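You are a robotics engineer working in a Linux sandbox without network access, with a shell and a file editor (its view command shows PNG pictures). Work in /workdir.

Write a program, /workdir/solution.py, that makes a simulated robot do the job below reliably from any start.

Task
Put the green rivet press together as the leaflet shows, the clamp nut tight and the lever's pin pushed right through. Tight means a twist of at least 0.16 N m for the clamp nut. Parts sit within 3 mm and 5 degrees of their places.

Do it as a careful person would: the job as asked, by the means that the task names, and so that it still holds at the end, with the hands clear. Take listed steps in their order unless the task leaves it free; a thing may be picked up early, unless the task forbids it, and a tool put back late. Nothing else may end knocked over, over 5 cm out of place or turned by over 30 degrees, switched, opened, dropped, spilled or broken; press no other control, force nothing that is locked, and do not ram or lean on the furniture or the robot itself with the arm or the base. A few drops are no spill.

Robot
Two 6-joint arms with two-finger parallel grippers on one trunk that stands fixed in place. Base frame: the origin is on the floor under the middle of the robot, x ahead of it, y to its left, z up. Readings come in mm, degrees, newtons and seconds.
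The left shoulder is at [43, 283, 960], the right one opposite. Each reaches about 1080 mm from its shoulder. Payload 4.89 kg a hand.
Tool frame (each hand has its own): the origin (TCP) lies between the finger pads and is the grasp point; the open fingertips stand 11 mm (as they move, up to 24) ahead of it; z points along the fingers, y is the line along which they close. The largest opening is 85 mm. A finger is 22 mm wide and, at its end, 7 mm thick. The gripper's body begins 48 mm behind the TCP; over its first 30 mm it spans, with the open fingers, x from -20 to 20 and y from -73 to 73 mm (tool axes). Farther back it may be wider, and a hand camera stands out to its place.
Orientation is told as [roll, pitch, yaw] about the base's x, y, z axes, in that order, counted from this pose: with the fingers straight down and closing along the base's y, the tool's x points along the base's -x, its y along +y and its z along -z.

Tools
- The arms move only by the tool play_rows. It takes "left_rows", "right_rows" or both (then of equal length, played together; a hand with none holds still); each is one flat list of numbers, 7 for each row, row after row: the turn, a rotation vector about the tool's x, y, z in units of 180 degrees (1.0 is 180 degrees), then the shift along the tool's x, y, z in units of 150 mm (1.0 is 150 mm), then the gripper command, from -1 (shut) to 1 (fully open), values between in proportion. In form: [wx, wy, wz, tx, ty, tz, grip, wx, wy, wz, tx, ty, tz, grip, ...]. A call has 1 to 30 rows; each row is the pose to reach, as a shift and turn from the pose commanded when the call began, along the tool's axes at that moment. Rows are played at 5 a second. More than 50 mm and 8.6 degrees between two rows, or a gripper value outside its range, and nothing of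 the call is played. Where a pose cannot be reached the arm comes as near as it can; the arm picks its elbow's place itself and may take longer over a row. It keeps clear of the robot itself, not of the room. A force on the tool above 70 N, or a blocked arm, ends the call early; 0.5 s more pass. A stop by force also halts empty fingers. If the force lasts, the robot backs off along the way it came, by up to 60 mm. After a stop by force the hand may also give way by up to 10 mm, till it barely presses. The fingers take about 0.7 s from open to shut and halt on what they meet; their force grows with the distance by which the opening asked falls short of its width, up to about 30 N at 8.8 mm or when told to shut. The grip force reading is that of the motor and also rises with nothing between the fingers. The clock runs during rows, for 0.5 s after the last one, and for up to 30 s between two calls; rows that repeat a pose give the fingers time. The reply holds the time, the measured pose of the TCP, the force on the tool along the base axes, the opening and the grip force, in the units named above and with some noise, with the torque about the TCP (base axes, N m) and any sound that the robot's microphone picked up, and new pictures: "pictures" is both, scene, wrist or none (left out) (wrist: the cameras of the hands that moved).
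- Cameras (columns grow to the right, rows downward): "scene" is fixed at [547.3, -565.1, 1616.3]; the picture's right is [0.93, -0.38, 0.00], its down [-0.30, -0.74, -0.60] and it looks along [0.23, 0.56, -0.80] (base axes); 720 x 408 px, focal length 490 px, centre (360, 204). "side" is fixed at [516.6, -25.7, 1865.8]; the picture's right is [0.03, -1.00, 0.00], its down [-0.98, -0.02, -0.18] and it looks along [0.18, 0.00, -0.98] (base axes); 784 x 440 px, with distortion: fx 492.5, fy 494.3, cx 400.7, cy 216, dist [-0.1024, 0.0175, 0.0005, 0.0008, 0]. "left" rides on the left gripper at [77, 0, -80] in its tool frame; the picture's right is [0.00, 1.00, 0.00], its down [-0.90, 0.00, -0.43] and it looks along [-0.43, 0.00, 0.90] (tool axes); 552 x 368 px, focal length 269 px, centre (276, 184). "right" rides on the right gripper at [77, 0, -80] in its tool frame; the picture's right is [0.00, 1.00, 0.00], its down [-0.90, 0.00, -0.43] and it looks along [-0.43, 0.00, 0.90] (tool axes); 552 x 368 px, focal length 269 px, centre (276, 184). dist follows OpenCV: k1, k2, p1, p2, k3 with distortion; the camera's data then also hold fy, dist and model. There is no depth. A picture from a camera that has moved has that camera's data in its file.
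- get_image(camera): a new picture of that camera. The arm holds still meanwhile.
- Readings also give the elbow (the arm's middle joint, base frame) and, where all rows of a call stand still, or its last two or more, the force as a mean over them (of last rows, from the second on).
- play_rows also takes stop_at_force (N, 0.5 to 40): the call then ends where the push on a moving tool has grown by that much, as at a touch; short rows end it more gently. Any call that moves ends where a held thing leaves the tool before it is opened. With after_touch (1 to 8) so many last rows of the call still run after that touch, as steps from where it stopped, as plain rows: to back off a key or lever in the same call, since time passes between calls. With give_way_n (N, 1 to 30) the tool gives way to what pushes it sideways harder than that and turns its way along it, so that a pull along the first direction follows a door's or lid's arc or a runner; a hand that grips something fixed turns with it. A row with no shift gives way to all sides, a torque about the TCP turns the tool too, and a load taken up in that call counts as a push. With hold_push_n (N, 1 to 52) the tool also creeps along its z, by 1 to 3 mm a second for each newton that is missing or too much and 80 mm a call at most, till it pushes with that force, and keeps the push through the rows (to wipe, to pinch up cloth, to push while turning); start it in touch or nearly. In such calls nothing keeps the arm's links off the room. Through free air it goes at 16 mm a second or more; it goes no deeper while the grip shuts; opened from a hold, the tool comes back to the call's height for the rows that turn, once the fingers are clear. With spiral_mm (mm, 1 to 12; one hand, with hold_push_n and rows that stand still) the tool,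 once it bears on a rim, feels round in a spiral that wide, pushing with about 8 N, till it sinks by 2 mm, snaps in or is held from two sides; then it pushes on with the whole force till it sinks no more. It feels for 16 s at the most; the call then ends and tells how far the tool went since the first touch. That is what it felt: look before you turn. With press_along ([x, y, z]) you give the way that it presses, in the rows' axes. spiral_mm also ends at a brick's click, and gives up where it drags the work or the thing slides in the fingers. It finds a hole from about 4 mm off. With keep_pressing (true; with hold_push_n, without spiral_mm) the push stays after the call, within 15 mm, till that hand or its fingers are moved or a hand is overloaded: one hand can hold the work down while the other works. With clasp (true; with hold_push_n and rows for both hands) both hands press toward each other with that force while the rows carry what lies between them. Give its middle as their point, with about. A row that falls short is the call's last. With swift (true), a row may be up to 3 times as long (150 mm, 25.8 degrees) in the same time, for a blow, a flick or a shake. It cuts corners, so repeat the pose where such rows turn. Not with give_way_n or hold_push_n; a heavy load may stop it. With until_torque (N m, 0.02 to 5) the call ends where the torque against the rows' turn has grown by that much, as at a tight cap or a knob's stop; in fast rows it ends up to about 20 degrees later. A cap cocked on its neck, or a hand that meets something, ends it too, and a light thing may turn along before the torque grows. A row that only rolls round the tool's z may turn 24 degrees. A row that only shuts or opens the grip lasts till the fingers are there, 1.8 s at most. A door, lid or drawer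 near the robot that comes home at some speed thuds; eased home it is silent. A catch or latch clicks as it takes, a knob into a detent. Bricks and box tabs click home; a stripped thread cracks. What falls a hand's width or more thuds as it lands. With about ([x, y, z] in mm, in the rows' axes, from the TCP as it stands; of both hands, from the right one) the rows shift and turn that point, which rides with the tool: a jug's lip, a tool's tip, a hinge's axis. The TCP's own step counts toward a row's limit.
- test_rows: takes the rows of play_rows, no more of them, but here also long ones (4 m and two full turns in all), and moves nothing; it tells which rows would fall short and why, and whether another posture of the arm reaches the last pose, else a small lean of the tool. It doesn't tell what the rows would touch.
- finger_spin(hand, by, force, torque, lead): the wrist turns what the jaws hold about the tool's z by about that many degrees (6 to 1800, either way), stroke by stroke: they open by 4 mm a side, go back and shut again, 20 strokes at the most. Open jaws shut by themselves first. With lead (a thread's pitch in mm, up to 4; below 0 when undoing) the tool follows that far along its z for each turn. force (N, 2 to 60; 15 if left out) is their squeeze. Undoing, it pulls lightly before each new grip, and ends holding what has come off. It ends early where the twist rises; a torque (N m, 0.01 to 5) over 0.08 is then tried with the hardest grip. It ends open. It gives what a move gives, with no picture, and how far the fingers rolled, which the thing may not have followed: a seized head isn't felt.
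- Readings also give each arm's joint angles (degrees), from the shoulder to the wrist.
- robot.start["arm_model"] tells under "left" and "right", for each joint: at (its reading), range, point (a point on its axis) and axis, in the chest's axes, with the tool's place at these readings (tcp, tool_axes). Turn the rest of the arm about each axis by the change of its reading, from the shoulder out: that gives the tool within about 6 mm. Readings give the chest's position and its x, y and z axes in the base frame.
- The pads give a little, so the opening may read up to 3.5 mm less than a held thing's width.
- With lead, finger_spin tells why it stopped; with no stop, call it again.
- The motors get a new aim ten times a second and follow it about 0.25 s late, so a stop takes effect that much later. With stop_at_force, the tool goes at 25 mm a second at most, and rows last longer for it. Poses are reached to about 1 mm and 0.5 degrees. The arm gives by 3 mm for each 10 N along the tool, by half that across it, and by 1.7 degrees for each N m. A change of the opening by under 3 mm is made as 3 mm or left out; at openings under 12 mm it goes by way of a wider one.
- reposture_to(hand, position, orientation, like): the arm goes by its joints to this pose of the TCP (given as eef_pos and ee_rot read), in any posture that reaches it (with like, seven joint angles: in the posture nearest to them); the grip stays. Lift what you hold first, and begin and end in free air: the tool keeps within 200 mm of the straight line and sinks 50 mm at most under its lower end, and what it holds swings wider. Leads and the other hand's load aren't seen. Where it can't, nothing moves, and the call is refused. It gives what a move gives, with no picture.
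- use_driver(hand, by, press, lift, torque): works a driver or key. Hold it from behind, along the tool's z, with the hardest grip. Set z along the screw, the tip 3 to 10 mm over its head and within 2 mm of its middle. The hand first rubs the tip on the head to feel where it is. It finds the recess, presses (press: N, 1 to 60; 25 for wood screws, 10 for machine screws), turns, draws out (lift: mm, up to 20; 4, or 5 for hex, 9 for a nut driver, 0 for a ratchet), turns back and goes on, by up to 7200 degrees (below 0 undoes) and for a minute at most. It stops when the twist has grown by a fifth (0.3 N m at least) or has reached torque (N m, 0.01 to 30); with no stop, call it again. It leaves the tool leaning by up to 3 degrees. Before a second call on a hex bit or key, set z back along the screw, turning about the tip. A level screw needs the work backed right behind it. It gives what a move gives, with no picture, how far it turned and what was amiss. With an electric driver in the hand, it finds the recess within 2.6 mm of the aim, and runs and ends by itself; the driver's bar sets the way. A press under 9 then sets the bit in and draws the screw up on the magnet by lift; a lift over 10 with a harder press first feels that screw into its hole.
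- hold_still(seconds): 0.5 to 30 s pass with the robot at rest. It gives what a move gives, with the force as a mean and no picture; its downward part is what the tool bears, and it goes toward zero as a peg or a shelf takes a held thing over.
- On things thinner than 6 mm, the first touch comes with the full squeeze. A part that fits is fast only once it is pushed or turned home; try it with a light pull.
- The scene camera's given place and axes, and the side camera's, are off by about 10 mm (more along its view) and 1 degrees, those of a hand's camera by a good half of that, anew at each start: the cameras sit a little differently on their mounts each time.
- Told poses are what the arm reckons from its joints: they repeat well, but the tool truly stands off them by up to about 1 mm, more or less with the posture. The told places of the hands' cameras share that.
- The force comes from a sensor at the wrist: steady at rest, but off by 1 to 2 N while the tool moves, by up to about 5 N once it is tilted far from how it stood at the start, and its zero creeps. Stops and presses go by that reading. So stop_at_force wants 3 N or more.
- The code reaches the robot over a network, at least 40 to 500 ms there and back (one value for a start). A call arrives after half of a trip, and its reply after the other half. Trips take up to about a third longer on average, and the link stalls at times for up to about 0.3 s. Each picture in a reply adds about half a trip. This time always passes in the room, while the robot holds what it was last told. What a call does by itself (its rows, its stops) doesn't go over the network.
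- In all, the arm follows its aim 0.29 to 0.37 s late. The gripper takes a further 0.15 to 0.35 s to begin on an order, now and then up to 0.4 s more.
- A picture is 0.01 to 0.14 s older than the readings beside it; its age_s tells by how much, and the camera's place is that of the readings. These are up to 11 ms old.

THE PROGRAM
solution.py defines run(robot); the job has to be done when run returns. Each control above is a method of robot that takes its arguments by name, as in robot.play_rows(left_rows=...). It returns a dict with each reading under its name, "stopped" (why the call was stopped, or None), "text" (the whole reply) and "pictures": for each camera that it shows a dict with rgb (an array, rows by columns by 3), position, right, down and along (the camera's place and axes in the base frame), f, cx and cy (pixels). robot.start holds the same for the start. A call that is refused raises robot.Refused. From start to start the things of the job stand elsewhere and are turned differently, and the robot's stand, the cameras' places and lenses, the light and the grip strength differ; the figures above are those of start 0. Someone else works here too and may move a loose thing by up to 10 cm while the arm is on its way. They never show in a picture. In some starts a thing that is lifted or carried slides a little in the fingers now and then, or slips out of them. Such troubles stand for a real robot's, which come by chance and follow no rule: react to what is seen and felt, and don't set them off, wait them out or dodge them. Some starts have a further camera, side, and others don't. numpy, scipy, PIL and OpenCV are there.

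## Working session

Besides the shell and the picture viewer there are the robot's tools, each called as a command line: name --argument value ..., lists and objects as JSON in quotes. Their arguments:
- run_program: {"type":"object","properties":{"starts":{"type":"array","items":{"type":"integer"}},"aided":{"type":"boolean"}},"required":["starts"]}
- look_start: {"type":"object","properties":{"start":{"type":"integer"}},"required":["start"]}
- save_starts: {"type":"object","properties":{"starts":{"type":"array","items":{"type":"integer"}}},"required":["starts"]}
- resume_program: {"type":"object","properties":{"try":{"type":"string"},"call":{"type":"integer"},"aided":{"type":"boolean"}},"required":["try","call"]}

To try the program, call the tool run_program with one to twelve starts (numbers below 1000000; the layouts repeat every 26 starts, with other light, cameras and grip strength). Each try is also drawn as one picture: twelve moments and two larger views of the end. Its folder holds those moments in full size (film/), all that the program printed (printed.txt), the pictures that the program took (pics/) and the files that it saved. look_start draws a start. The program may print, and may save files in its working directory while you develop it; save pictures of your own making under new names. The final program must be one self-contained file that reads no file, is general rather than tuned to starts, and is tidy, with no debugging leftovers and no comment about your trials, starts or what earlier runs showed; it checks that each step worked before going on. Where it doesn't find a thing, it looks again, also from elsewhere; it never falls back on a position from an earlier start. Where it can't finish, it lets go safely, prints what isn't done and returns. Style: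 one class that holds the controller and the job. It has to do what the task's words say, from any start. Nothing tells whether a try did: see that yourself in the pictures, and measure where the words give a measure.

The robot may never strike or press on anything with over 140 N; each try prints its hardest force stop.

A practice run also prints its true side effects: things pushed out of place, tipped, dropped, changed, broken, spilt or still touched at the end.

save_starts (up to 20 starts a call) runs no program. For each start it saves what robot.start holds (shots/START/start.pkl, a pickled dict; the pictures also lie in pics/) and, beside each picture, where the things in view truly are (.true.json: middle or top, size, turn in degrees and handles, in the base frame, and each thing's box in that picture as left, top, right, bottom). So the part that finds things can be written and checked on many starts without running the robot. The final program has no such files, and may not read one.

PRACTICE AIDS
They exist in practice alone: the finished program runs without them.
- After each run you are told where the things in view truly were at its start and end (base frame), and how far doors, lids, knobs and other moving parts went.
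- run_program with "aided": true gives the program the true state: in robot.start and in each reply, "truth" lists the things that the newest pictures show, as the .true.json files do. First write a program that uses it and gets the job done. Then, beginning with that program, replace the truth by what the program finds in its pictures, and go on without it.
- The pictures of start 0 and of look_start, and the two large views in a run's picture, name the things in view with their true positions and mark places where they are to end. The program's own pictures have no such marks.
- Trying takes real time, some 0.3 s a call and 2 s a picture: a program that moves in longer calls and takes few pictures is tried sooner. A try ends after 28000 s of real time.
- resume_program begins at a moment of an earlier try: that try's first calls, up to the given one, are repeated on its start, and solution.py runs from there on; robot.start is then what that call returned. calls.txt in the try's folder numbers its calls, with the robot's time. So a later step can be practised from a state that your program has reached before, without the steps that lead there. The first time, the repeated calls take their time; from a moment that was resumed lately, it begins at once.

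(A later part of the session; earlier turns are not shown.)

```bash
cd /workdir && wc -l src/* && cat src/5_job.py
```

```text
  432 src/1_shapes.py
  131 src/2_motion.py
  135 src/3_planning.py
  372 src/4_vision.py
  398 src/5_job.py
 1468 total

    # ------------------------------------------------------------ handling

    def anchored_look(self, hand):
        """A picture whose camera is set right by the base in it, as the arm stands a little off its told pose."""
        view, base = self.look(hand), self.where['base']
        fit = self.refine('base', base, [view], (0.6, 0.6, 0.6, 0.01, 0.01, 0.01), reaches=(4, 2.5, 1.5, 1.5))
        view.offset = base[:3, 3] - fit.pose[:3, 3]
        return view

    def head_yaw(self):
        return spin_of(invert(self.where['base']) @ self.where['head'])[2]

    def watch(self, *hands):
        """Pictures of the press by these hands; they also tell how the head stands in its play on the column."""
        views, base = [self.anchored_look(hand) for hand in hands], self.where['base']
        if 'head' in self.done:
            pose = base @ SEATS['head'].pose @ turn('z', self.head_yaw()) @ turn('y', 0.4)
            self.where['head'] = self.refine('head', pose, views, (0.5, 0.6, 0.4, 0.2, 0.4, 1.5), base).pose
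        return views

    def holds(self, hand):
        return hand in self.held and abs(self.gap(hand) - self.held[hand].width + 0.7) < 3

    def aligned(self, pose, goal):
        """A round thing's pose, laid on the goal's axis with the least turn."""
        pose = spin(swing(pose[:3, 2], goal[:3, 2])) @ pose
        return shift(goal[:3, 3] - pose[:3, 3]) @ pose

    def apart(self, name, pose, other):
        """The farthest that any point of a thing moves from one pose to another."""
        return length(apply(pose, SHAPES[name].corners) - apply(other, SHAPES[name].corners)).max()

    def pick(self, plan):
        """Takes a thing as planned, watching it on the way down; False if the plan no longer suits."""
        hand, name = plan.hand, plan.name
        self.park(self.other(hand))
        self.opening[hand] = plan.opening
        self.travel(hand, shift(0, 0, 55) @ self.where[name] @ plan.reach)
        for above, below in ((55, 22), (22, 0)):
            before, fit = self.where[name], self.polish(name, [self.look(hand)], [self.where[name]])
            if fit.support < 0.42 or fit.colour < 0.12:
                self.lose(name)
                self.move_by(hand, (0, 0, 40), pace=10)
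                return False
            self.where[name] = pose = self.aligned(before, fit.pose) if name in ROUND else fit.pose
            if self.apart(name, before, pose) > 10 or self.taking(
                    hand, plan, pose, self.obstacles(without=name))[0] == np.inf:
                return False
            self.settle(hand, shift(0, 0, above) @ pose @ plan.reach)
            self.move(hand, shift(0, 0, below) @ pose @ plan.reach, pace=4, stop_at_force=5)
            if self.tool(hand)[2, 3] - (pose @ plan.reach)[2, 3] > below + 2.5:
                self.lose(name)
                raise RuntimeError(f'the fingers met something on the way to the {name}')
        self.set_fingers(hand, 0)
        plan.origin, plan.trusted, plan.doubtful = self.where[name], plan.grip, False
        self.held[hand] = plan
        self.handled.add(name)
        if not self.holds(hand):
            raise RuntimeError(f'the fingers missed the {name}')
        self.move_by(hand, (0, 0, 20), pace=4)
        self.move_by(hand, (0, 0, 25), pace=10)
        self.check_hold(hand, [self.look(hand)])
        return True

    def check_hold(self, hand, views):
        """Measures the pose of what a hand holds. The first of the pictures is that hand's own."""
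        load = self.held[hand]
        if not self.holds(hand):
            raise RuntimeError(f'the {load.name} has slipped out')
        tool = shift(views[0].offset) @ views[0].tools[hand]
        pose = tool @ invert(load.trusted)
        roll = 6 if load.name == 'lever' and load.width > 20 else 0.2
        fit = kept = self.refine(load.name, pose, views, (1, 0.5, 0.6, roll, 0.4, 0.15 + roll / 3), tool)
        if fit.support < 0.75:
            pads, guesses = apply(tool, (0, 0, fingertip(load.width) - 6)), []
            for angle in (0, -3, 3, -7, 7, -14, 14, -24, 24):
                tilted = about(pads, spin(tool[:3, 1] * angle)) @ pose
                guesses += [tilted] + self.scan(load.name, views, tilted, tool[:3, [0, 2]].T)[:1]
            slid = self.fits(load.name, views, guesses, (3, 0.5, 3, roll, 3, 0.15 + roll / 3), tool)[0]
            fit = slid if slid.support > kept.support + 0.1 else kept
        if fit.support < 0.3:
            raise RuntimeError(f'the {load.name} does not sit right in the hand')
        load.grip, self.where[load.name] = invert(fit.pose) @ tool, fit.pose
        if len(views) > 1 or self.apart(load.name, pose, fit.pose) > 2:
            load.trusted, load.doubtful = load.grip, len(views) == 1
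        return fit.pose

    def let_go(self, hand):
        self.set_fingers(hand, self.held.pop(hand).width + 9)

    def lower(self, hand, depth):
        """Lowers a load till it bears on something, lets go and lifts the hand."""
        self.move_by(hand, (0, 0, -depth), pace=2, stop_at_force=4)
        self.let_go(hand)
        self.move_by(hand, (0, 0, 50), pace=10)

    def set_down(self, hand, goal):
        """Sets what a hand holds on the bench."""
        load = self.held[hand]
        self.travel(hand, shift(0, 0, 55) @ goal @ load.grip)
        self.check_hold(hand, [self.look(hand)])
        self.settle(hand, shift(0, 0, 55) @ goal @ load.grip)
        self.move_by(hand, (0, 0, -45), pace=5, stop_at_force=5)
        self.lower(hand, 16)

    def bring_near(self, name, hands):
        """A plan by which one of the hands takes a part to its place; if need be the part is shifted first."""
        for _ in range(6):
            if name not in self.where:
                self.locate(name, self.look_at(self.last_seen[name]))
            plan = self.plan(name, self.where[name], hands, *self.places(name))
            if plan:
                return plan
            plan = self.relay(name, hands)
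            if self.pick(plan):
                self.set_down(plan.hand, plan.goal)
        raise RuntimeError(f'the {name} does not come within reach')

    def fetch(self, name, hands=HANDS):
        """Gets a part into one of the hands, gripped as its place needs it, and tells into which."""
        for _ in range(6):
            for hand, load in self.held.items():
                if load.name == name:
                    return hand
            self.pick(self.bring_near(name, hands))
        raise RuntimeError(f'the {name} could not be taken')

    def present(self, hand):
        """Carries a part to just before its place."""
        load = self.held[hand]
        goals, way_out = self.places(load.name)
        bother, goal = self.best_goal(hand, load, goals, way_out, self.obstacles(without=load.name), {})
        if bother == np.inf:
            raise RuntimeError(f'the {load.name} sits too badly in the hand')
        self.travel(hand, shift(way_out) @ goal @ load.grip)

    def correct(self, hand, pose, share):
        """Moves a part seen at a pose to a share of the way out of its place; tells how far off it was."""
        name = self.held[hand].name
        goals, way_out = self.places(name)
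        goal = shift(share * way_out) @ (self.aligned(pose, goals[0]) if name in ROUND else goals[0])
        self.move(hand, goal @ invert(pose) @ self.aim[hand], pace=3, twirl=2)
        return self.apart(name, pose, goal)

    def line_up(self, hand, *helpers):
        for _ in range(4):
            if self.correct(hand, self.check_hold(hand, self.watch(hand, *helpers)), 1) < 1.2:
                return

    def stir(self, hand):
        """Leads the lever round in a widening circle, so that its hole passes before the pressing pin."""
        steps = np.arange(28)[:, None]
        offsets = 0.1 * steps * np.hstack([np.cos(0.8 * steps), 0 * steps, np.sin(0.8 * steps)])
        centre, axes = self.aim[hand], self.where['head'][:3, :3]
        self.follow(hand, [shift(axes @ offset) @ centre for offset in offsets] + [centre] * 2)

    def insert(self, hand, force=5, beyond=3):
        """Moves a lined-up part into its place, feeling for the way in if it meets a rim."""
        load = self.held[hand]
        depth, way_out = SEATS[load.name].depth, self.places(load.name)[1]
        inward, end = -unit(way_out), self.tool(hand)[:3, 3] - way_out

        def left():
            return (end - self.tool(hand)[:3, 3]) @ inward

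        for share in (1, 1.5, 2):
            if share > 1 and load.name == 'pin' and left() < depth - 5:
                self.stir(self.other(hand))
            elif share > 1 and load.name != 'lever':
                self.follow(hand, [self.aim[hand]] * 3, hold_push_n=9, spiral_mm=3,
                            press_along=[float(part) for part in inward @ self.aim[hand][:3, :3]])
            self.move_by(hand, inward * (left() + beyond), pace=2, stop_at_force=share * force)
            if not self.holds(hand):
                raise RuntimeError(f'the {load.name} has slipped out')
            if left() < min(3, 0.6 + depth / 2):
                return
        load.doubtful = True
        self.move_by(hand, inward * (left() - length(way_out)), pace=4)
        raise RuntimeError(f'the {load.name} does not go in')

    def sits(self, name, views, goal):
        """Tells whether a part is seen in its place. If it is seen close by, its pose is noted as well."""
        guesses = [shift(0, 0, height) @ goal for height in (0, 4)]
        fit = self.fits(name, views, guesses, (1, 1, 1.5, 1, 1, 1.5))[0]
        if fit.support < 0.4 or fit.colour < 0.1:
            return False
        self.where[name] = fit.pose
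        return length(apply(fit.pose, SHAPES[name].middle) - apply(goal, SHAPES[name].middle)) < 2.5

    # ------------------------------------------------------------ the steps

    def fit(self, name):
        """Takes a part, sets it in its place and sees that it sits there."""
        if name in self.handled and name not in self.where:
            goal = self.places(name)[0][0]
            if self.sits(name, self.look_at(goal[:3, 3], 50, 15) + self.look_at(goal[:3, 3], -50, 15), goal):
                return
        hand = self.fetch(name)
        helper = self.other(hand)
        self.park(helper)
        self.present(hand)
        self.line_up(hand)
        if self.held[hand].doubtful:
            self.look_across(helper, name)
            self.line_up(hand, helper)
            self.park(helper)
        self.insert(hand)
        self.let_go(hand)
        self.move_by(hand, (0, 0, 35), pace=8)
        if not self.sits(name, self.watch(hand), self.places(name)[0][0]):
            self.lose(name)
            raise RuntimeError(f'the {name} does not sit in its place')

    def twist(self, hand):
        """The torque with which something resists the hand's clockwise turn."""
        return self.reply[hand + '_wrist_torque'][2]

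    def tighten(self):
        """Runs the nut down in quarter turns that keep the fingers clear of the fork, then nips it up."""
        base = self.where['base']
        options = [(hand, bearing(base[:3, 0]) + flip) for hand in HANDS for flip in (0, 180)]

        def on_nut(yaw, height):
            return shift(apply(base, (0, 0, height + 5))) @ attitude(yaw) @ shift(0, 0, -fingertip(41))

        def strain(hand, yaw):
            postures = [self.posture(hand, on_nut(yaw + angle, 130)) for angle in (-50, 0, 50)]
            return postures[1].stretch + 1000 * (abs(postures[1].roll) > 118)

        hand, yaw = min(options, key=lambda option: strain(*option))
        height = apply(invert(base), self.where['nut'][:3, 3])[2]
        self.park(self.other(hand))
        self.opening[hand] = 52
        self.travel(hand, on_nut(yaw + 45, height + 30))
        base = shift(-self.anchored_look(hand).offset) @ base
        for _ in range(45):
            self.move(hand, on_nut(yaw + 45, height), pace=5, twirl=8.4)
            self.set_fingers(hand, 0)
            if abs(self.gap(hand) - 41) > 2.5:
                self.set_fingers(hand, 50)
                raise RuntimeError('the fingers missed the nut')
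            height = max(90, height - PITCH / 4)
            self.where['nut'] = self.where['base'] @ shift(0, 0, height)
            free = self.move(hand, on_nut(yaw - 45, height), twirl=3.5 if height < 93 else 8.4, until_torque=0.095)
            self.set_fingers(hand, 50)
            if not free and self.nip_up(hand, yaw):
                self.move_by(hand, (0, 0, 35), pace=8)
                if not self.sits('nut', self.watch(hand), self.where['base'] @ shift(0, 0, 90)):
                    raise RuntimeError('the nut is tight but not down on the head')
                return
        raise RuntimeError('the nut does not get tight')

    def nip_up(self, hand, yaw):
        """Turns the nut on by single degrees till it is tight, well short of stripping it."""
        left = wrap(bearing(-self.aim[hand][:3, 0]) - yaw) + 45
        if left < 45:
            self.move(hand, self.aim[hand] @ turn('z', -30 * ((90 - left) // 30)))
        slack = []
        for _ in range(6):
            self.follow(hand, [self.aim[hand]])
            slack.append(self.twist(hand))
        self.set_fingers(hand, 0)
        twists = [0, 0]
        while len(twists) < 45 and np.median(twists[-3:]) < TIGHT:
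            self.follow(hand, [self.aim[hand] @ turn('z', 1)] * 2)
            twists.append(self.twist(hand) - np.mean(slack))
        self.set_fingers(hand, 50)
        return np.median(twists[-3:]) >= TIGHT

    def pin_standoff(self, hand):
        """How far the pin's head is seen to stand off the fork."""
        views = self.watch(hand)
        goals, way_out = self.places('pin')
        goal, outward = self.aligned(self.where['pin'], goals[0]), unit(way_out)
        guesses = [shift(outward * far) @ goal for far in (0, 3, 6, 10, 15)]
        fit = self.fits('pin', views, guesses, (0.3, 3, 0.3, 0.3, 0.3, 0.3), self.where['head'])[0]
        self.where['pin'] = fit.pose
        return (fit.pose - goal)[:3, 3] @ outward

    def drive_home(self, hand):
        """Lets go of the pin once it is seen to be right through; if it isn't, takes it afresh and pushes on."""
        load, outward = self.held[hand], unit(self.places('pin')[1])
        self.let_go(hand)
        for _ in range(3):
            home = self.aim[hand]
            self.move_by(hand, 12 * outward + (0, 0, 25), pace=8)
            standoff = self.pin_standoff(hand)
            if standoff < 1.5:
                return True
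            self.move(hand, shift((self.where['pin'] @ load.grip - home)[:3, 3] @ outward * outward) @ home, pace=4,
                      stop_at_force=6)
            self.set_fingers(hand, 0)
            self.move_by(hand, -outward * (standoff + 8), pace=2, stop_at_force=28)
            self.set_fingers(hand, load.width + 9)
        self.move_by(hand, 12 * outward + (0, 0, 25), pace=8)
        return self.pin_standoff(hand) < 1.5

    def straighten(self, holder, watcher):
        """Turns the head by the lever to the middle of its play, and leaves the lever in line with it."""
        column, start, before = self.where['base'][:3, 3], self.aim[holder], self.where['lever']
        for _ in range(6):
            if abs(self.head_yaw()) < 0.6:
                break
            self.move(holder, about(column, turn('z', -self.head_yaw())) @ self.aim[holder], pace=1, stop_at_force=12)
            self.watch(watcher)
        askew = wrap(bearing(self.where['head'][:3, 0]) - bearing(before[:3, 0]))
        self.move(holder, about(column, turn('z', askew)) @ start, pace=1)

    def hang_lever(self):
        """One hand holds the lever in the fork while the other pushes the pin through."""
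        handle = apply(self.places('lever')[0][0], (200, 0, 0))
        holder, pusher = sorted(HANDS, key=lambda hand: length(handle - self.shoulder[hand]) - length(
            self.where['base'][:3, 3] - self.shoulder[hand]))
        if not self.held:
            self.bring_near('lever', [holder])
        self.fetch('pin', [pusher])
        self.fetch('lever', [holder])
        self.park(pusher)
        self.present(holder)
        self.look_across(pusher, 'lever')
        self.line_up(holder, pusher)
        self.insert(holder, force=3, beyond=0)
        lever = self.check_hold(holder, self.watch(holder, pusher))
        if length((lever - self.places('lever')[0][0])[:3, 3]) > 3:
            raise RuntimeError('the lever does not go into the fork')
        self.correct(holder, lever, 0)
        self.present(pusher)
        self.line_up(pusher)
        if not self.holds(holder):
            raise RuntimeError('the lever has slipped out')
        self.insert(pusher, force=13, beyond=8)
        self.done.add('lever')
        try:
            if self.drive_home(pusher):
                self.done.add('pin')
            self.straighten(holder, pusher)
        finally:
            self.let_go(holder)
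            self.move_by(holder, (0, 0, 40), pace=8)

    # ------------------------------------------------------------ the whole job

    def recover(self):
        """Notes what has slipped out after a step has gone wrong, and lifts the hands."""
        for hand in HANDS:
            self.aim[hand] = self.tool(hand)
            if hand in self.held and not self.holds(hand):
                self.lose(self.held[hand].name)
                self.let_go(hand)
            self.move(hand, self.within_reach(hand, shift(0, 0, 40) @ self.aim[hand]), pace=8, stop_at_force=15)

    def empty_hands(self):
        """Puts what the hands hold back where it lay or, failing that, on whatever is beneath."""
        for hand, load in list(self.held.items()):
            with suppress(*self.troubles):
                self.park(self.other(hand))
                self.set_down(hand, load.origin)
            if hand in self.held:
                self.aim[hand] = self.tool(hand)
                self.lower(hand, self.holds(hand) * (self.aim[hand][2, 3] - self.bench.high))
                self.lose(load.name)

    def attempt(self, title, step, *arguments):
        """Tries a step till it is done, now and then from a fresh grip, and tells whether it is."""
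        for number in range(1, 10):
            try:
                step(*arguments)
                return True
            except self.troubles as trouble:
                print(f'{title}: {trouble}')
            with suppress(*self.troubles):
                self.recover()
                if number % 3 == 0:
                    self.empty_hands()
            if title in self.done:
                return True
        return False

    def run(self):
        steps = [('finding the base', self.find_base), ('finding the parts', self.find_parts)]
        steps += [(name, self.fit, name) for name in ('die', 'guard', 'collar', 'head', 'nut')]
        steps += [('tightening', self.tighten), ('spring', self.fit, 'spring'), ('ram', self.fit, 'ram'),
                  ('lever', self.hang_lever)]
        for title, *step in steps:
            if title not in self.done:
                if not self.attempt(title, *step):
                    break
                self.done.add(title)
        for hand in HANDS:
            with suppress(*self.troubles):
                self.park(hand)
        undone = [title for title, *_ in steps + [('pin',)] if title not in self.done]
        print('Not done: ' + ', '.join(undone) if undone else 'The press is put together.')


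def run(robot):
    RivetPress(robot).run()
```

```bash
cd /workdir && cat src/1_shapes.py src/2_motion.py
```

```text
"""Puts the green rivet press together with a two-armed robot.

Lengths are in mm, angles in degrees, forces in N. A pose is a 4x4 matrix.
The things are found by fitting their known shapes to the hand cameras' pictures.
"""
from contextlib import suppress
from functools import lru_cache
from itertools import product, takewhile
from types import SimpleNamespace

import cv2
import numpy as np
from scipy.spatial import ConvexHull, cKDTree
from scipy.spatial.transform import Rotation


# ---------------------------------------------------------------- poses

def shift(*offset):
    pose = np.eye(4)
    pose[:3, 3] = np.ravel(offset)
    return pose


def spin(vector):
    """The rotation about a vector by its length in degrees."""
    pose = np.eye(4)
    pose[:3, :3] = cv2.Rodrigues(np.radians(np.array(vector, float)))[0]
    return pose


def turn(axis, angle):
    return spin(np.eye(3)['xyz'.index(axis)] * angle)


def spin_of(pose):
    return np.degrees(Rotation.from_matrix(pose[:3, :3]).as_rotvec())


def about(point, rotation):
    return shift(point) @ rotation @ shift(-np.asarray(point, float))


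def apply(pose, points):
    return np.asarray(points, float) @ pose[:3, :3].T + pose[:3, 3]


def invert(pose):
    return np.linalg.inv(pose)


def length(vectors):
    return np.linalg.norm(vectors, axis=-1)


def unit(vectors):
    return vectors / (length(vectors)[..., None] + 1e-12)


def bearing(vector):
    return np.degrees(np.arctan2(vector[1], vector[0]))


def wrap(angle):
    return (angle + 180) % 360 - 180


def swing(start, end):
    """The rotation vector of the shortest turn from one direction to another."""
    axis = np.cross(start, end)
    return unit(axis) * np.degrees(np.arctan2(length(axis), np.dot(start, end)))


def nudge(twist):
    return shift(twist[:3]) @ spin(twist[3:])


def flat_poses(places):
    """Poses for rows of x, y and yaw."""
    poses = np.tile(np.eye(4), (len(places), 1, 1))
    poses[:, :3, :3] = Rotation.from_euler('z', places[:, 2:], degrees=True).as_matrix()
    poses[:, :2, 3] = places[:, :2]
    return poses


def attitude(yaw, lean=0):
    """The tool with its camera at the back and its fingers leaning from straight down toward the yaw."""
    return turn('z', yaw) @ turn('y', 180 - lean)


# ---------------------------------------------------------------- shapes

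def polygon(radius, sides):
    angles = 2 * np.pi * np.arange(sides) / sides
    return radius * np.column_stack([np.cos(angles), np.sin(angles)])


def prism(colour, outline, low, high, edges='lsh', at=np.eye(4), radius=None, bore=None):
    """A convex solid, drawn out along z. Of its edges the low, side or high ones show in a picture."""
    outline = np.array(outline, float)
    outline = outline[ConvexHull(outline).vertices]
    normals = unit(np.roll(outline, -1, 0) - outline)[:, ::-1] * [1, -1]
    walls = np.column_stack([normals, np.zeros(len(normals)), -(normals * outline).sum(1)])
    planes = np.vstack([walls, [0, 0, -1, low], [0, 0, 1, -high]])
    corners = [np.column_stack([outline, np.full(len(outline), z)]) for z in (low, high)]
    return SimpleNamespace(colour=colour, planes=planes @ invert(at), normals=normals, edges=edges, at=at,
                           corners=[apply(at, c) for c in corners], outline=outline, low=low, high=high,
                           radius=radius, bore=bore)


def box(colour, xs, ys, zs, **more):
    return prism(colour, [(x, y) for x in xs for y in ys], *zs, **more)


def rod(colour, radius, low, high, **more):
    return prism(colour, polygon(radius, 16), low, high, radius=radius, **more)


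def stroke(start, end, step):
    """Points along a line, each with the line's direction."""
    count = max(2, int(length(end - start) / step))
    share = (np.arange(count)[:, None] + 1) / (count + 1)
    return np.hstack([start + share * (end - start), np.tile(unit(end - start), (count, 1))])


def circle(at, radius, step):
    around = np.pad(polygon(1, max(12, int(2 * np.pi * radius / step))), ((0, 0), (0, 1)))
    return np.hstack([apply(at, radius * around), np.cross([0, 0, 1], around) @ at[:3, :3].T])


def surface(solid, step):
    """Points spread over a solid's faces, each with the face's normal."""
    def spread(low, high):
        return np.linspace(low, high, 2 * int(np.ceil((high - low) / step)) + 1)[1::2]

    found = []
    for start, end, normal in zip(solid.outline, np.roll(solid.outline, -1, 0), solid.normals):
        found += [(*(start + unit(end - start) * far), z, *normal, 0)
                  for far in spread(0, length(end - start)) for z in spread(solid.low, solid.high)]
    for x in spread(solid.outline[:, 0].min(), solid.outline[:, 0].max()):
        for y in spread(solid.outline[:, 1].min(), solid.outline[:, 1].max()):
            if (((x, y) - solid.outline) * solid.normals).sum(1).max() < 0 and np.hypot(x, y) >= (solid.bore or 0):
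                found += [(x, y, solid.low, 0, 0, -1), (x, y, solid.high, 0, 0, 1)]
    found = np.array(found)
    return np.hstack([apply(solid.at, found[:, :3]), found[:, 3:] @ solid.at[:3, :3].T])


def shape(solids, holes=(), step=2.0, ribbed=False):
    """Gathers solids, the most eye-catching first, into a shape with points on its edges and surface.

    Of a ribbed shape only the silhouette is to be trusted."""
    edges = [circle(at, radius, step) for at, radius in holes]
    for solid in solids:
        for side, z, corners in zip('lh', (solid.low, solid.high), solid.corners):
            if side in solid.edges and solid.radius:
                edges.append(circle(solid.at @ shift(0, 0, z), solid.radius, step))
            elif side in solid.edges:
                edges += [stroke(a, b, step) for a, b in zip(corners, np.roll(corners, 1, 0))]
            if side in solid.edges and solid.bore:
                edges.append(circle(solid.at @ shift(0, 0, z), solid.bore, step))
        if 's' in solid.edges and not solid.radius:
            edges += [stroke(a, b, step) for a, b in zip(*solid.corners)]
    skins = [surface(solid, 1.5 * step) for solid in solids]
    skin = np.vstack(skins)
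    colours = np.concatenate([np.full(len(points), COLOURS.index(solid.colour))
                              for solid, points in zip(solids, skins)])
    outside = distance(solids, skin[:, :3] + 0.5 * skin[:, 3:]) > 0
    corners = np.vstack([c for solid in solids for c in solid.corners])
    first = solids[0]
    wider = first.outline + (3 + 2 * step) * unit(first.normals + np.roll(first.normals, 1, 0))
    wider = np.column_stack([wider, np.full(len(wider), first.high)])
    halo = np.vstack([stroke(a, b, 4 * step) for a, b in zip(wider, np.roll(wider, 1, 0))])
    halo = np.hstack([apply(first.at, halo[:, :3]), np.cross([0, 0, 1], halo[:, 3:]) @ first.at[:3, :3].T])
    middle = (corners.min(0) + corners.max(0)) / 2
    return SimpleNamespace(solids=solids, edges=edges, skin=skin[outside], colours=colours[outside], step=step,
                           corners=corners, halo=halo, middle=middle, ribbed=ribbed,
                           span=length(corners - middle).max(),
                           cloud=np.vstack([skin[outside, :3], corners] + [e[::2, :3] for e in edges]))


def distance(solids, points):
    """How far each point lies outside the solids, never too much; below zero inside."""
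    return np.min([(solid.planes[:, :3] @ points.T + solid.planes[:, 3:]).max(0) for solid in solids], axis=0)


def screened(solids, points, eye, grow):
    """Tells of each point whether one of the solids stands between it and the eye."""
    hidden = np.zeros(len(points), bool)
    for solid in solids:
        near = solid.planes[:, :3] @ points.T + solid.planes[:, 3:] - grow
        far = solid.planes[:, :3] @ eye[:, None] + solid.planes[:, 3:] - grow
        crossing = near / (near - far + 1e-12)
        enters = np.where(near > far, crossing, 0).max(0)
        leaves = np.where(near > far, 1, crossing).min(0)
        hidden |= np.maximum(enters, 0) < np.minimum(leaves, 1)
    return hidden


def outline_of(form, eye):
    """Points and directions on a shape's edges and round sides as seen from the eye, and their edges' numbers."""
    edges = list(form.edges)
    for solid in form.solids:
        if solid.radius and 's' in solid.edges:
            local = apply(invert(solid.at), eye)
            opening = np.arccos(min(1, solid.radius / (length(local[:2]) + 1e-9)))
            for angle in np.arctan2(local[1], local[0]) + np.array([opening, -opening]):
                x, y = solid.radius * np.cos(angle), solid.radius * np.sin(angle)
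                edges.append(stroke(*apply(solid.at, [(x, y, solid.low), (x, y, solid.high)]), form.step))
    if form.ribbed:
        edges = [edge[~screened(form.solids, 2 * edge[:, :3] - eye, eye, -0.25)] for edge in edges]
    numbers = np.repeat(np.arange(len(edges)), [len(edge) for edge in edges])
    edges = np.vstack(edges)
    return edges[:, :3], edges[:, 3:], numbers


COLOURS = ('bench', 'wood', 'green', 'brass', 'blue', 'red', 'black', 'steel', 'paper')
ALONG_X = turn('y', 90)
ALONG_Y = turn('x', -90)
FORK = 12.75

SHAPES = {
    'base': shape(
        [box('green', (-50, 140), (-50, 50), (-20, 0)),
         rod('steel', 12.5, 0, 87, edges='s'), rod('steel', 10.5, 87, 89, edges=''),
         rod('steel', 4, 89, 109, edges='h'), rod('steel', 4, 0, 78, edges='s', at=shift(-30, 0, 0))],
        [(shift(100, 0, 0), 6.25)], step=3),
    'block': shape(
        [box('wood', (-25, 85), (-22, 22), (-50, 0))], [(shift(60, 0, 0), 8)], step=3),
    'cradle': shape(
        [box('wood', (-55, 55), (-14, 14), (0, 8))]
        + [box('wood', (x - 7, x + 7), ys, (8, 16)) for x in (-48, 48) for ys in ((-14, -6.4), (6.4, 14))]),
    'leaflet': shape(
        [box('paper', (0, 297), (-210, 210), (-2, 0), edges='h', at=turn('y', -63)),
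         prism('paper', [(3, 0), (135, -260), (193, 0)], -208, 208, edges='', at=ALONG_Y)], step=10),
    'die': shape(
        [rod('brass', 10.95, 14.1, 32.6), rod('brass', 9.5, 32.6, 34.3, edges='h'),
         rod('brass', 5.8, 1, 14.1, edges='ls'), rod('brass', 4.8, 0, 1, edges='')], step=1.5),
    'guard': shape(
        [rod('brass', 22, 0, 18, edges='sh', bore=18.3), rod('brass', 22, 0, 5, edges='l', bore=11.6)]),
    'collar': shape(
        [rod('black', 18.85, 0, 60.2, bore=12.9)]),
    'head': shape(
        [box('green', (-42, 120), (-21, 21), (0, 30)),
         box('green', (52, 74), (-FORK, -5.75), (30, 92.5), edges='sh'),
         box('green', (52, 74), (5.75, FORK), (30, 92.5), edges='sh')],
        [(shift(0, 0, 30), 12.9), (shift(-30, 0, 30), 4.6), (shift(100, 0, 32), 12)]
        + [(shift(63, y, 82) @ ALONG_Y, 4.5) for y in (-FORK, FORK)], step=2.5),
    'nut': shape(
        [rod('black', 20.5, 4, 16, bore=4.2), rod('black', 16, 0, 4, edges='l')]),
    'spring': shape(
        [rod('blue', 10.65, 1.4, 29.2, bore=8.2), rod('blue', 8.5, 0, 30, edges='')], step=1.5, ribbed=True),
    'ram': shape(
        [rod('steel', 13.9, 82.1, 93.1), rod('steel', 13, 93.1, 94.2, edges='h'), rod('steel', 6.9, 12, 82.1, edges='s'),
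         rod('brass', 5.4, 0.8, 8, edges='ls'), rod('steel', 6, 8, 12, edges=''), rod('brass', 4.6, 0, 1, edges='')]),
    'lever': shape(
        [rod('red', 11.85, 126, 210, edges='ls', at=ALONG_X), rod('red', 9, 210, 215.5, edges='h', at=ALONG_X),
         box('steel', (-10.1, 129), (-4.9, 4.9), (-8.7, 8.7))],
        [(shift(0, y, 0) @ ALONG_Y, 4.6) for y in (-4.9, 4.9)], step=2.5),
    'pin': shape(
        [prism('brass', polygon(9.15, 6), -25.8, 0), rod('steel', 4, 0, 28, edges='s'),
         rod('steel', 3.1, 28, 31.5, edges='h')], step=1.2),
}


def fingertip(gap):
    """How far the fingertips stand ahead of the grasp point."""
    return np.sqrt(57 ** 2 - (gap / 2 - 5.2) ** 2) - 32.1


@lru_cache(maxsize=None)
def hand_solids(gap):
    """The hand in its tool frame: two pads first, then fingers, links, body and camera."""
    inner, tip = gap / 2, fingertip(gap)
    outlines = [
        (11, [(inner, tip), (inner + 7.5, tip), (inner + 7.5, tip - 38), (inner, tip - 38)]),
        (11, [(inner + 7, tip - 2), (inner + 14, tip - 5), (inner + 16, tip - 38), (inner + 7, tip - 38)]),
        (15, [(inner + 2, tip - 38), (inner + 33, tip - 38), (max(70, inner + 33), -62), (50, -92), (12, -92)]),
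        (20, [(inner + 2, tip - 40), (inner + 14, tip - 40), (inner + 14, tip - 52), (30, -80), (8, -80), (8, -52)])]
    sideways = ALONG_X @ turn('z', 90)
    fingers = [prism('black', np.array(outline) * (side, 1), -width, width, at=sideways)
               for width, outline in outlines for side in (1, -1)]
    return fingers + [box('black', (-20, 20), (-42, 42), (-80, -48)),
                      prism('black', polygon(45, 12), -200, -78),
                      box('black', (30, 100), (-22, 22), (-118, -74))]


@lru_cache(maxsize=None)
def hand_corners(gap):
    return np.vstack([corners for solid in hand_solids(gap) for corners in solid.corners])


@lru_cache(maxsize=None)
def hand_cloud(gap):
    return np.vstack([hand_corners(gap)] + [surface(solid, 12)[:, :3] for solid in hand_solids(gap)])


# ---------------------------------------------------------------- pictures

def ramp(values, low, high):
    return np.clip((values - low) / (high - low), 0, 1)


def colour_maps(rgb, bench):
    """For each of COLOURS, how much each pixel looks like it, judged against the bench's colour."""
    red, green, blue = cv2.split(np.log((cv2.GaussianBlur(rgb, (0, 0), 0.9) + 8) / (bench + 8)))
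    vivid = np.clip(0.35 + 2.2 * np.log((bench[0] + 8) / (bench[2] + 8)), 0.7, 1.25)
    warm, cool, light = (red - green) / vivid, (blue - green) / vivid, (red + green + blue) / 3
    maps = {'blue': ramp(cool, 0.28, 0.48) * ramp(-warm, 0.2, 0.35), 'red': ramp(warm, 0.3, 0.55)}
    maps['green'] = ramp(-warm - 0.4 * np.maximum(cool, 0), 0.08, 0.22) * (1 - maps['blue'])
    maps['brass'] = ramp(-cool - 0.15 * np.maximum(-light, 0), 0.25, 0.55) * (1 - maps['red'])
    plain = 1 - np.max(list(maps.values()), axis=0)
    grey = ramp(cool - warm, 0.09, 0.22)
    maps['black'] = plain * np.maximum(grey * ramp(-light, 0.05, 0.3), ramp(-light, 0.8, 1.2))
    maps['steel'] = maps['paper'] = plain * grey * ramp(light, -0.25, 0)
    maps['bench'] = plain * (1 - grey) * ramp(light, -1.0, -0.6)
    slope = np.hypot(cv2.Sobel(light, cv2.CV_32F, 1, 0), cv2.Sobel(light, cv2.CV_32F, 0, 1))
    maps['wood'] = plain * ramp(slope, 0.1, 0.5)
    return np.array([maps[colour] for colour in COLOURS], np.float16)


def nearest_edges(image, pixels, normals, reach):
    """Along each normal, the way to the most telling edge within reach, and that edge's strength."""
    if not len(pixels):
        return np.zeros((2, 0))
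    way = np.arange(-reach - 1.5, reach + 1.51, 0.25)
    profile = 0
    for aside in (-0.8, 0, 0.8):
        spots = (pixels + aside * normals[:, ::-1] * [1, -1])[:, None] + normals[:, None] * way[:, None]
        profile = profile + cv2.remap(image, spots.astype(np.float32), None, cv2.INTER_CUBIC,
                                      borderMode=cv2.BORDER_REPLICATE) / 3
    slope, way = length(profile[:, 4:] - profile[:, :-4]), way[3:-3]
    before, peak, after = slope[:, :-2], slope[:, 1:-1], slope[:, 2:]
    worth = peak * ((peak >= before) & (peak > after)) * np.exp(-0.8 * (way / reach) ** 2)
    best = np.arange(len(pixels)), worth.argmax(1)
    bend = np.minimum(before[best] - 2 * peak[best] + after[best], -1e-6)
    found = worth[best] > 0
    return found * (way[best[1]] + 0.125 * (before[best] - after[best]) / bend), found * peak[best]


def robust_step(jacobian, found, slack, strain, reach, most=np.inf):
    """The change that best lays the edges on those found, outliers aside, and the share that then fits.

    As the errors along an edge go together, a picture counts for no more than the most points."""
    misses = np.concatenate([edges.misses for edges in found])
    weights = np.concatenate([edges.weights for edges in found])
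    say = np.concatenate([edges.weights / max(1, edges.weights.sum() / most) for edges in found])
    stiffness, scale, step = np.power(slack, -2.0), max(0.4, reach / 4), np.zeros(len(slack))
    for _ in range(8):
        trust = say / (scale ** 2 + (misses - jacobian @ step) ** 2) / 3
        step = np.linalg.solve(jacobian.T @ (jacobian * trust[:, None]) + np.diag(stiffness),
                               jacobian.T @ (trust * misses) - stiffness * strain)
    hits = np.minimum(2 * weights, 1) * (abs(misses - jacobian @ step) < 0.8)
    shares = np.concatenate([edges.shares for edges in found])
    return step, hits @ shares / (shares.sum() + found[0].wanted)


def leverage(found, frame):
    """How matched edge points move across their edges as they are shifted and turned in a frame."""
    pull = found.pull @ frame[:3, :3]
    return np.hstack([pull, np.radians(np.cross(apply(invert(frame), found.points), pull))])


def camera_pose(shot):
    pose = shift(shot['position'])
    pose[:3, :3] = Rotation.from_matrix(np.transpose([shot['right'], shot['down'], shot['along']])).as_matrix()
    return pose


# ---------------------------------------------------------------- the job

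def seat(parent, pose, depth, way=(0, 0, -1)):
    """A part's place on its parent, the way that it goes in there, and how far before it may first touch."""
    return SimpleNamespace(parent=parent, pose=pose, depth=depth, way=np.array(way, float))


def grip(point, width, across=None, cost=0, lean=10, facing=(0, 0, 0)):
    """Where the pads close on a part, and along which of its axes; with none, across its round side.

    The hand does best to lean that much and to face that way along the part, as it then sees its leading end."""
    return SimpleNamespace(point=point, width=width, across=across, cost=cost, lean=lean, facing=facing)


def rest(roll=0, pitch=0, height=0):
    """The attitude in which a part may rest, and how high over the bench."""
    return turn('y', pitch) @ turn('x', roll), height


SEATS = {
    'die': seat('base', shift(100, 0, -14), 14),
    'guard': seat('base', shift(100, 0, 0), 20),
    'collar': seat('base', shift(0, 0, 0), 109),
    'head': seat('base', shift(0, 0, 60), 49),
    'nut': seat('base', shift(0, 0, 98.5), 10.5),
    'spring': seat('head', shift(100, 0, 30), 2),
    'ram': seat('head', shift(100, 0, -22), 82),
    'lever': seat('head', shift(63, 0, 82) @ turn('y', -2), 19.5),
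    'pin': seat('head', shift(63, -FORK, 82) @ ALONG_Y, 32, way=(0, 1, 0)),
}
GRIPS = {
    'die': [grip((0, 0, 28), 22)],
    'guard': [grip((0, 0, 11), 44)],
    'collar': [grip((0, 0, 51), 38)],
    'head': [grip((28, 0, 19), 42, 1), grip((63, 0, 78), 25.5, 1, cost=3), grip((63, 0, 78), 22, 0, cost=3)],
    'nut': [grip((0, 0, 11), 41)],
    'spring': [grip((0, 0, 22), 22)],
    'ram': [grip((0, 0, 88), 28)],
    'lever': [grip((x, 0, 1), 10, 1, abs(x - 100) / 15, 15, (-1, 0, 0)) for x in (108, 93, 75)]
    + [grip((x, 0, 0), 23.4, 1, x / 30, 20, (-1, 0, 0)) for x in (142, 165)],
    'pin': [grip((0, 0, -14), 18, lean=15, facing=(0, 0, 1)), grip((0, 0, 15), 8, cost=1),
            grip((0, 0, 3), 58, 2, cost=2)],
}
RESTS = {name: [rest()] for name in SEATS}
RESTS.update(die=[rest(height=36)], lever=[rest(pitch=-1.1), rest(pitch=3.2, height=0.3)], pin=[rest(90)])
FALLS = {
    'die': [rest(), rest(90), rest(180)],
    'guard': [rest(90), rest(180)],
    'collar': [rest(90)],
    'head': [rest(90), rest(-90)],
    'nut': [rest(90), rest(180)],
    'spring': [rest(90)],
    'ram': [rest(84.75), rest(180)],
    'lever': [rest(90, -2.7)],
    'pin': [rest()],
}
ROUND = ('die', 'guard', 'collar', 'nut', 'spring', 'ram', 'pin')
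HANDS = ('left', 'right')
WIDE = 85
LONGEST_STRETCH = 812
PICTURE_WORTH = 30
EDGE_WORTH = 14
PITCH = 1.25
TIGHT = 0.2


class RivetPress:
    """The controller and the job. A step that goes wrong raises RuntimeError and is then tried afresh."""

    def __init__(self, robot):
        start = robot.start
        self.robot, self.reply = robot, start
        self.troubles = RuntimeError, ValueError, robot.Refused
        self.shoulder = {hand: np.add(start['chest position'], start['arm_model'][hand]['point'][0])
                         for hand in HANDS}
        self.aim = {hand: self.tool(hand) for hand in HANDS}
        self.opening = dict.fromkeys(HANDS, WIDE)
        self.held = {}
        self.mount = {hand: invert(self.tool(hand)) @ camera_pose(start['pictures'][hand]) for hand in HANDS}
        self.mount_error = {hand: np.eye(4) for hand in HANDS}
        self.bench_colour = {}
        self.bench = None
        self.views = []
        self.where = {}
        self.last_seen = {}
        self.handled = set()
        self.done = set()

    # ------------------------------------------------------------ moving

    def tool(self, hand):
        roll, pitch, yaw = self.reply[hand + '_ee_rot']
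        return shift(self.reply[hand + '_eef_pos']) @ turn('z', yaw) @ turn('y', pitch) @ turn('x', roll) @ attitude(0)

    def gap(self, hand):
        return self.reply[hand + '_finger_gap']

    def posture(self, hand, pose):
        """How far the arm is stretched and its wrist rolled at a pose, and where its wrist joints then are."""
        wrist = apply(pose, (0, 0, -242))
        arm, side = wrist - self.shoulder[hand], np.sign(self.shoulder[hand][1])
        heading = bearing(arm) + side * np.degrees(np.arcsin(134.3 / length(arm[:2])))
        ahead, aside = turn('z', heading)[:3, :2].T
        link = unit(np.cross(pose[:3, 2], aside))
        bend = arm - 100 * link
        roll = bearing([-pose[:3, 0] @ link, pose[:3, 1] @ link])
        return SimpleNamespace(stretch=np.hypot(bend @ ahead, bend[2]), roll=roll, yaw=heading - roll,
                               joints=wrist + [0 * link, -100 * link, 127 * side * aside - 100 * link])

    def within_reach(self, hand, pose):
        """The pose, drawn toward the shoulder as far as the arm's length demands."""
        inward = unit((self.shoulder[hand] - pose[:3, 3]) * [1, 1, 0])
        return shift(1.1 * inward * max(0, self.posture(hand, pose).stretch - LONGEST_STRETCH)) @ pose

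    def route(self, hand, start, end, pace=35, twirl=7):
        """Poses from one to another in even steps; the wrist turns the way that its joint allows."""
        ends = []
        for pose in (start, end):
            tilt, near = swing([0, 0, -1], pose[:3, 2]), self.posture(hand, pose).yaw
            yaw = bearing(-(spin(-tilt) @ pose)[:3, 0])
            ends.append(np.array([*pose[:3, 3], *tilt, near + wrap(yaw - near)]))
        change = ends[1] - ends[0]
        count = int(max(length(change[:3]) / pace, (length(change[3:6]) + abs(change[6])) / twirl)) + 1
        return [shift(at[:3]) @ spin(at[3:6]) @ attitude(at[6]) for at in np.linspace(*ends, count + 1)[1:]]

    def follow(self, hand, poses, **options):
        """Plays poses as rows and tells whether they ran to their end."""
        while poses:
            steps = [invert(self.aim[hand]) @ pose for pose in poses[:30]]
            steps = list(takewhile(lambda step: length(spin_of(step)) < 160, steps))
            rows = [float(value) for step in steps
                    for value in (*spin_of(step) / 180, *step[:3, 3] / 150, 2 * self.opening[hand] / WIDE - 1)]
            self.reply = self.robot.play_rows(**{hand + '_rows': rows}, **options)
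            strayed = self.reply['stopped'] or 'hold_push_n' in options
            self.aim[hand] = self.tool(hand) if strayed else poses[len(steps) - 1]
            if hand in self.held:
                self.where[self.held[hand].name] = self.tool(hand) @ invert(self.held[hand].grip)
            if self.reply['stopped']:
                return False
            poses = poses[len(steps):]
        return True

    def move(self, hand, goal, pace=35, twirl=7, **options):
        return self.follow(hand, self.route(hand, self.aim[hand], goal, pace, twirl) + [goal], **options)

    def move_by(self, hand, offset, **options):
        return self.move(hand, shift(offset) @ self.aim[hand], **options)

    def set_fingers(self, hand, opening):
        self.opening[hand] = min(opening, WIDE)
        self.follow(hand, [self.aim[hand]] * 3)

    def settle(self, hand, goal):
        """Moves a short way through free air and makes up for any sag or drift."""
        for _ in range(3):
            self.move(hand, goal, pace=15)
            miss = invert(goal) @ self.tool(hand)
            if length(miss[:3, 3]) < 0.8 and length(spin_of(miss)) < 0.5:
                return
            self.aim[hand] = self.tool(hand)
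        if length(miss[:3, 3]) > 3:
            raise RuntimeError(f'the {hand} hand does not get to where it should')

    def travel(self, hand, goal):
        """Goes to a pose over all that is in the way, no higher than needed."""
        start, cloud, ways = self.aim[hand], self.obstacles(hand), []
        gap = round(self.held[hand].width if hand in self.held else self.opening[hand])

        def room(poses):
            return min(self.clearance(hand, pose, gap, cloud, self.held.get(hand)) for pose in poses)

        for height in max(start[2, 3], goal[2, 3]) + np.arange(0, 260, 20):
            corners = [start] + [shift(0, 0, height - end[2, 3]) @ end for end in (start, goal)] + [goal]
            up, across, down = ([self.within_reach(hand, pose) for pose in self.route(hand, *leg, pace=25)]
                                for leg in zip(corners, corners[1:]))
            ways.append((min(room(across), 15 * room(up[2:] + down), 18), up + across + down))
            if ways[-1][0] >= 18:
                break
        margin, poses = max(ways, key=lambda way: way[0])
        if margin < 1:
            raise RuntimeError(f'there is no free way for the {hand} hand')
        if not self.follow(hand, poses):
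            raise RuntimeError(f'the {hand} hand was stopped on its way')
        self.settle(hand, goal)

    def park(self, hand):
        """Takes a hand out of the other's way; a loaded one stays over the bench."""
        spot = self.shoulder[hand] + [460, 0, 100]
        if hand in self.held:
            spot = self.bench.outline[:, 0].min() + 140, 0.85 * spot[1], self.bench.high + 200
        if length(self.aim[hand][:3, 3] - spot) > 10:
            self.travel(hand, shift(spot) @ attitude(0))

    def other(self, hand):
        return HANDS[1 - HANDS.index(hand)]
```

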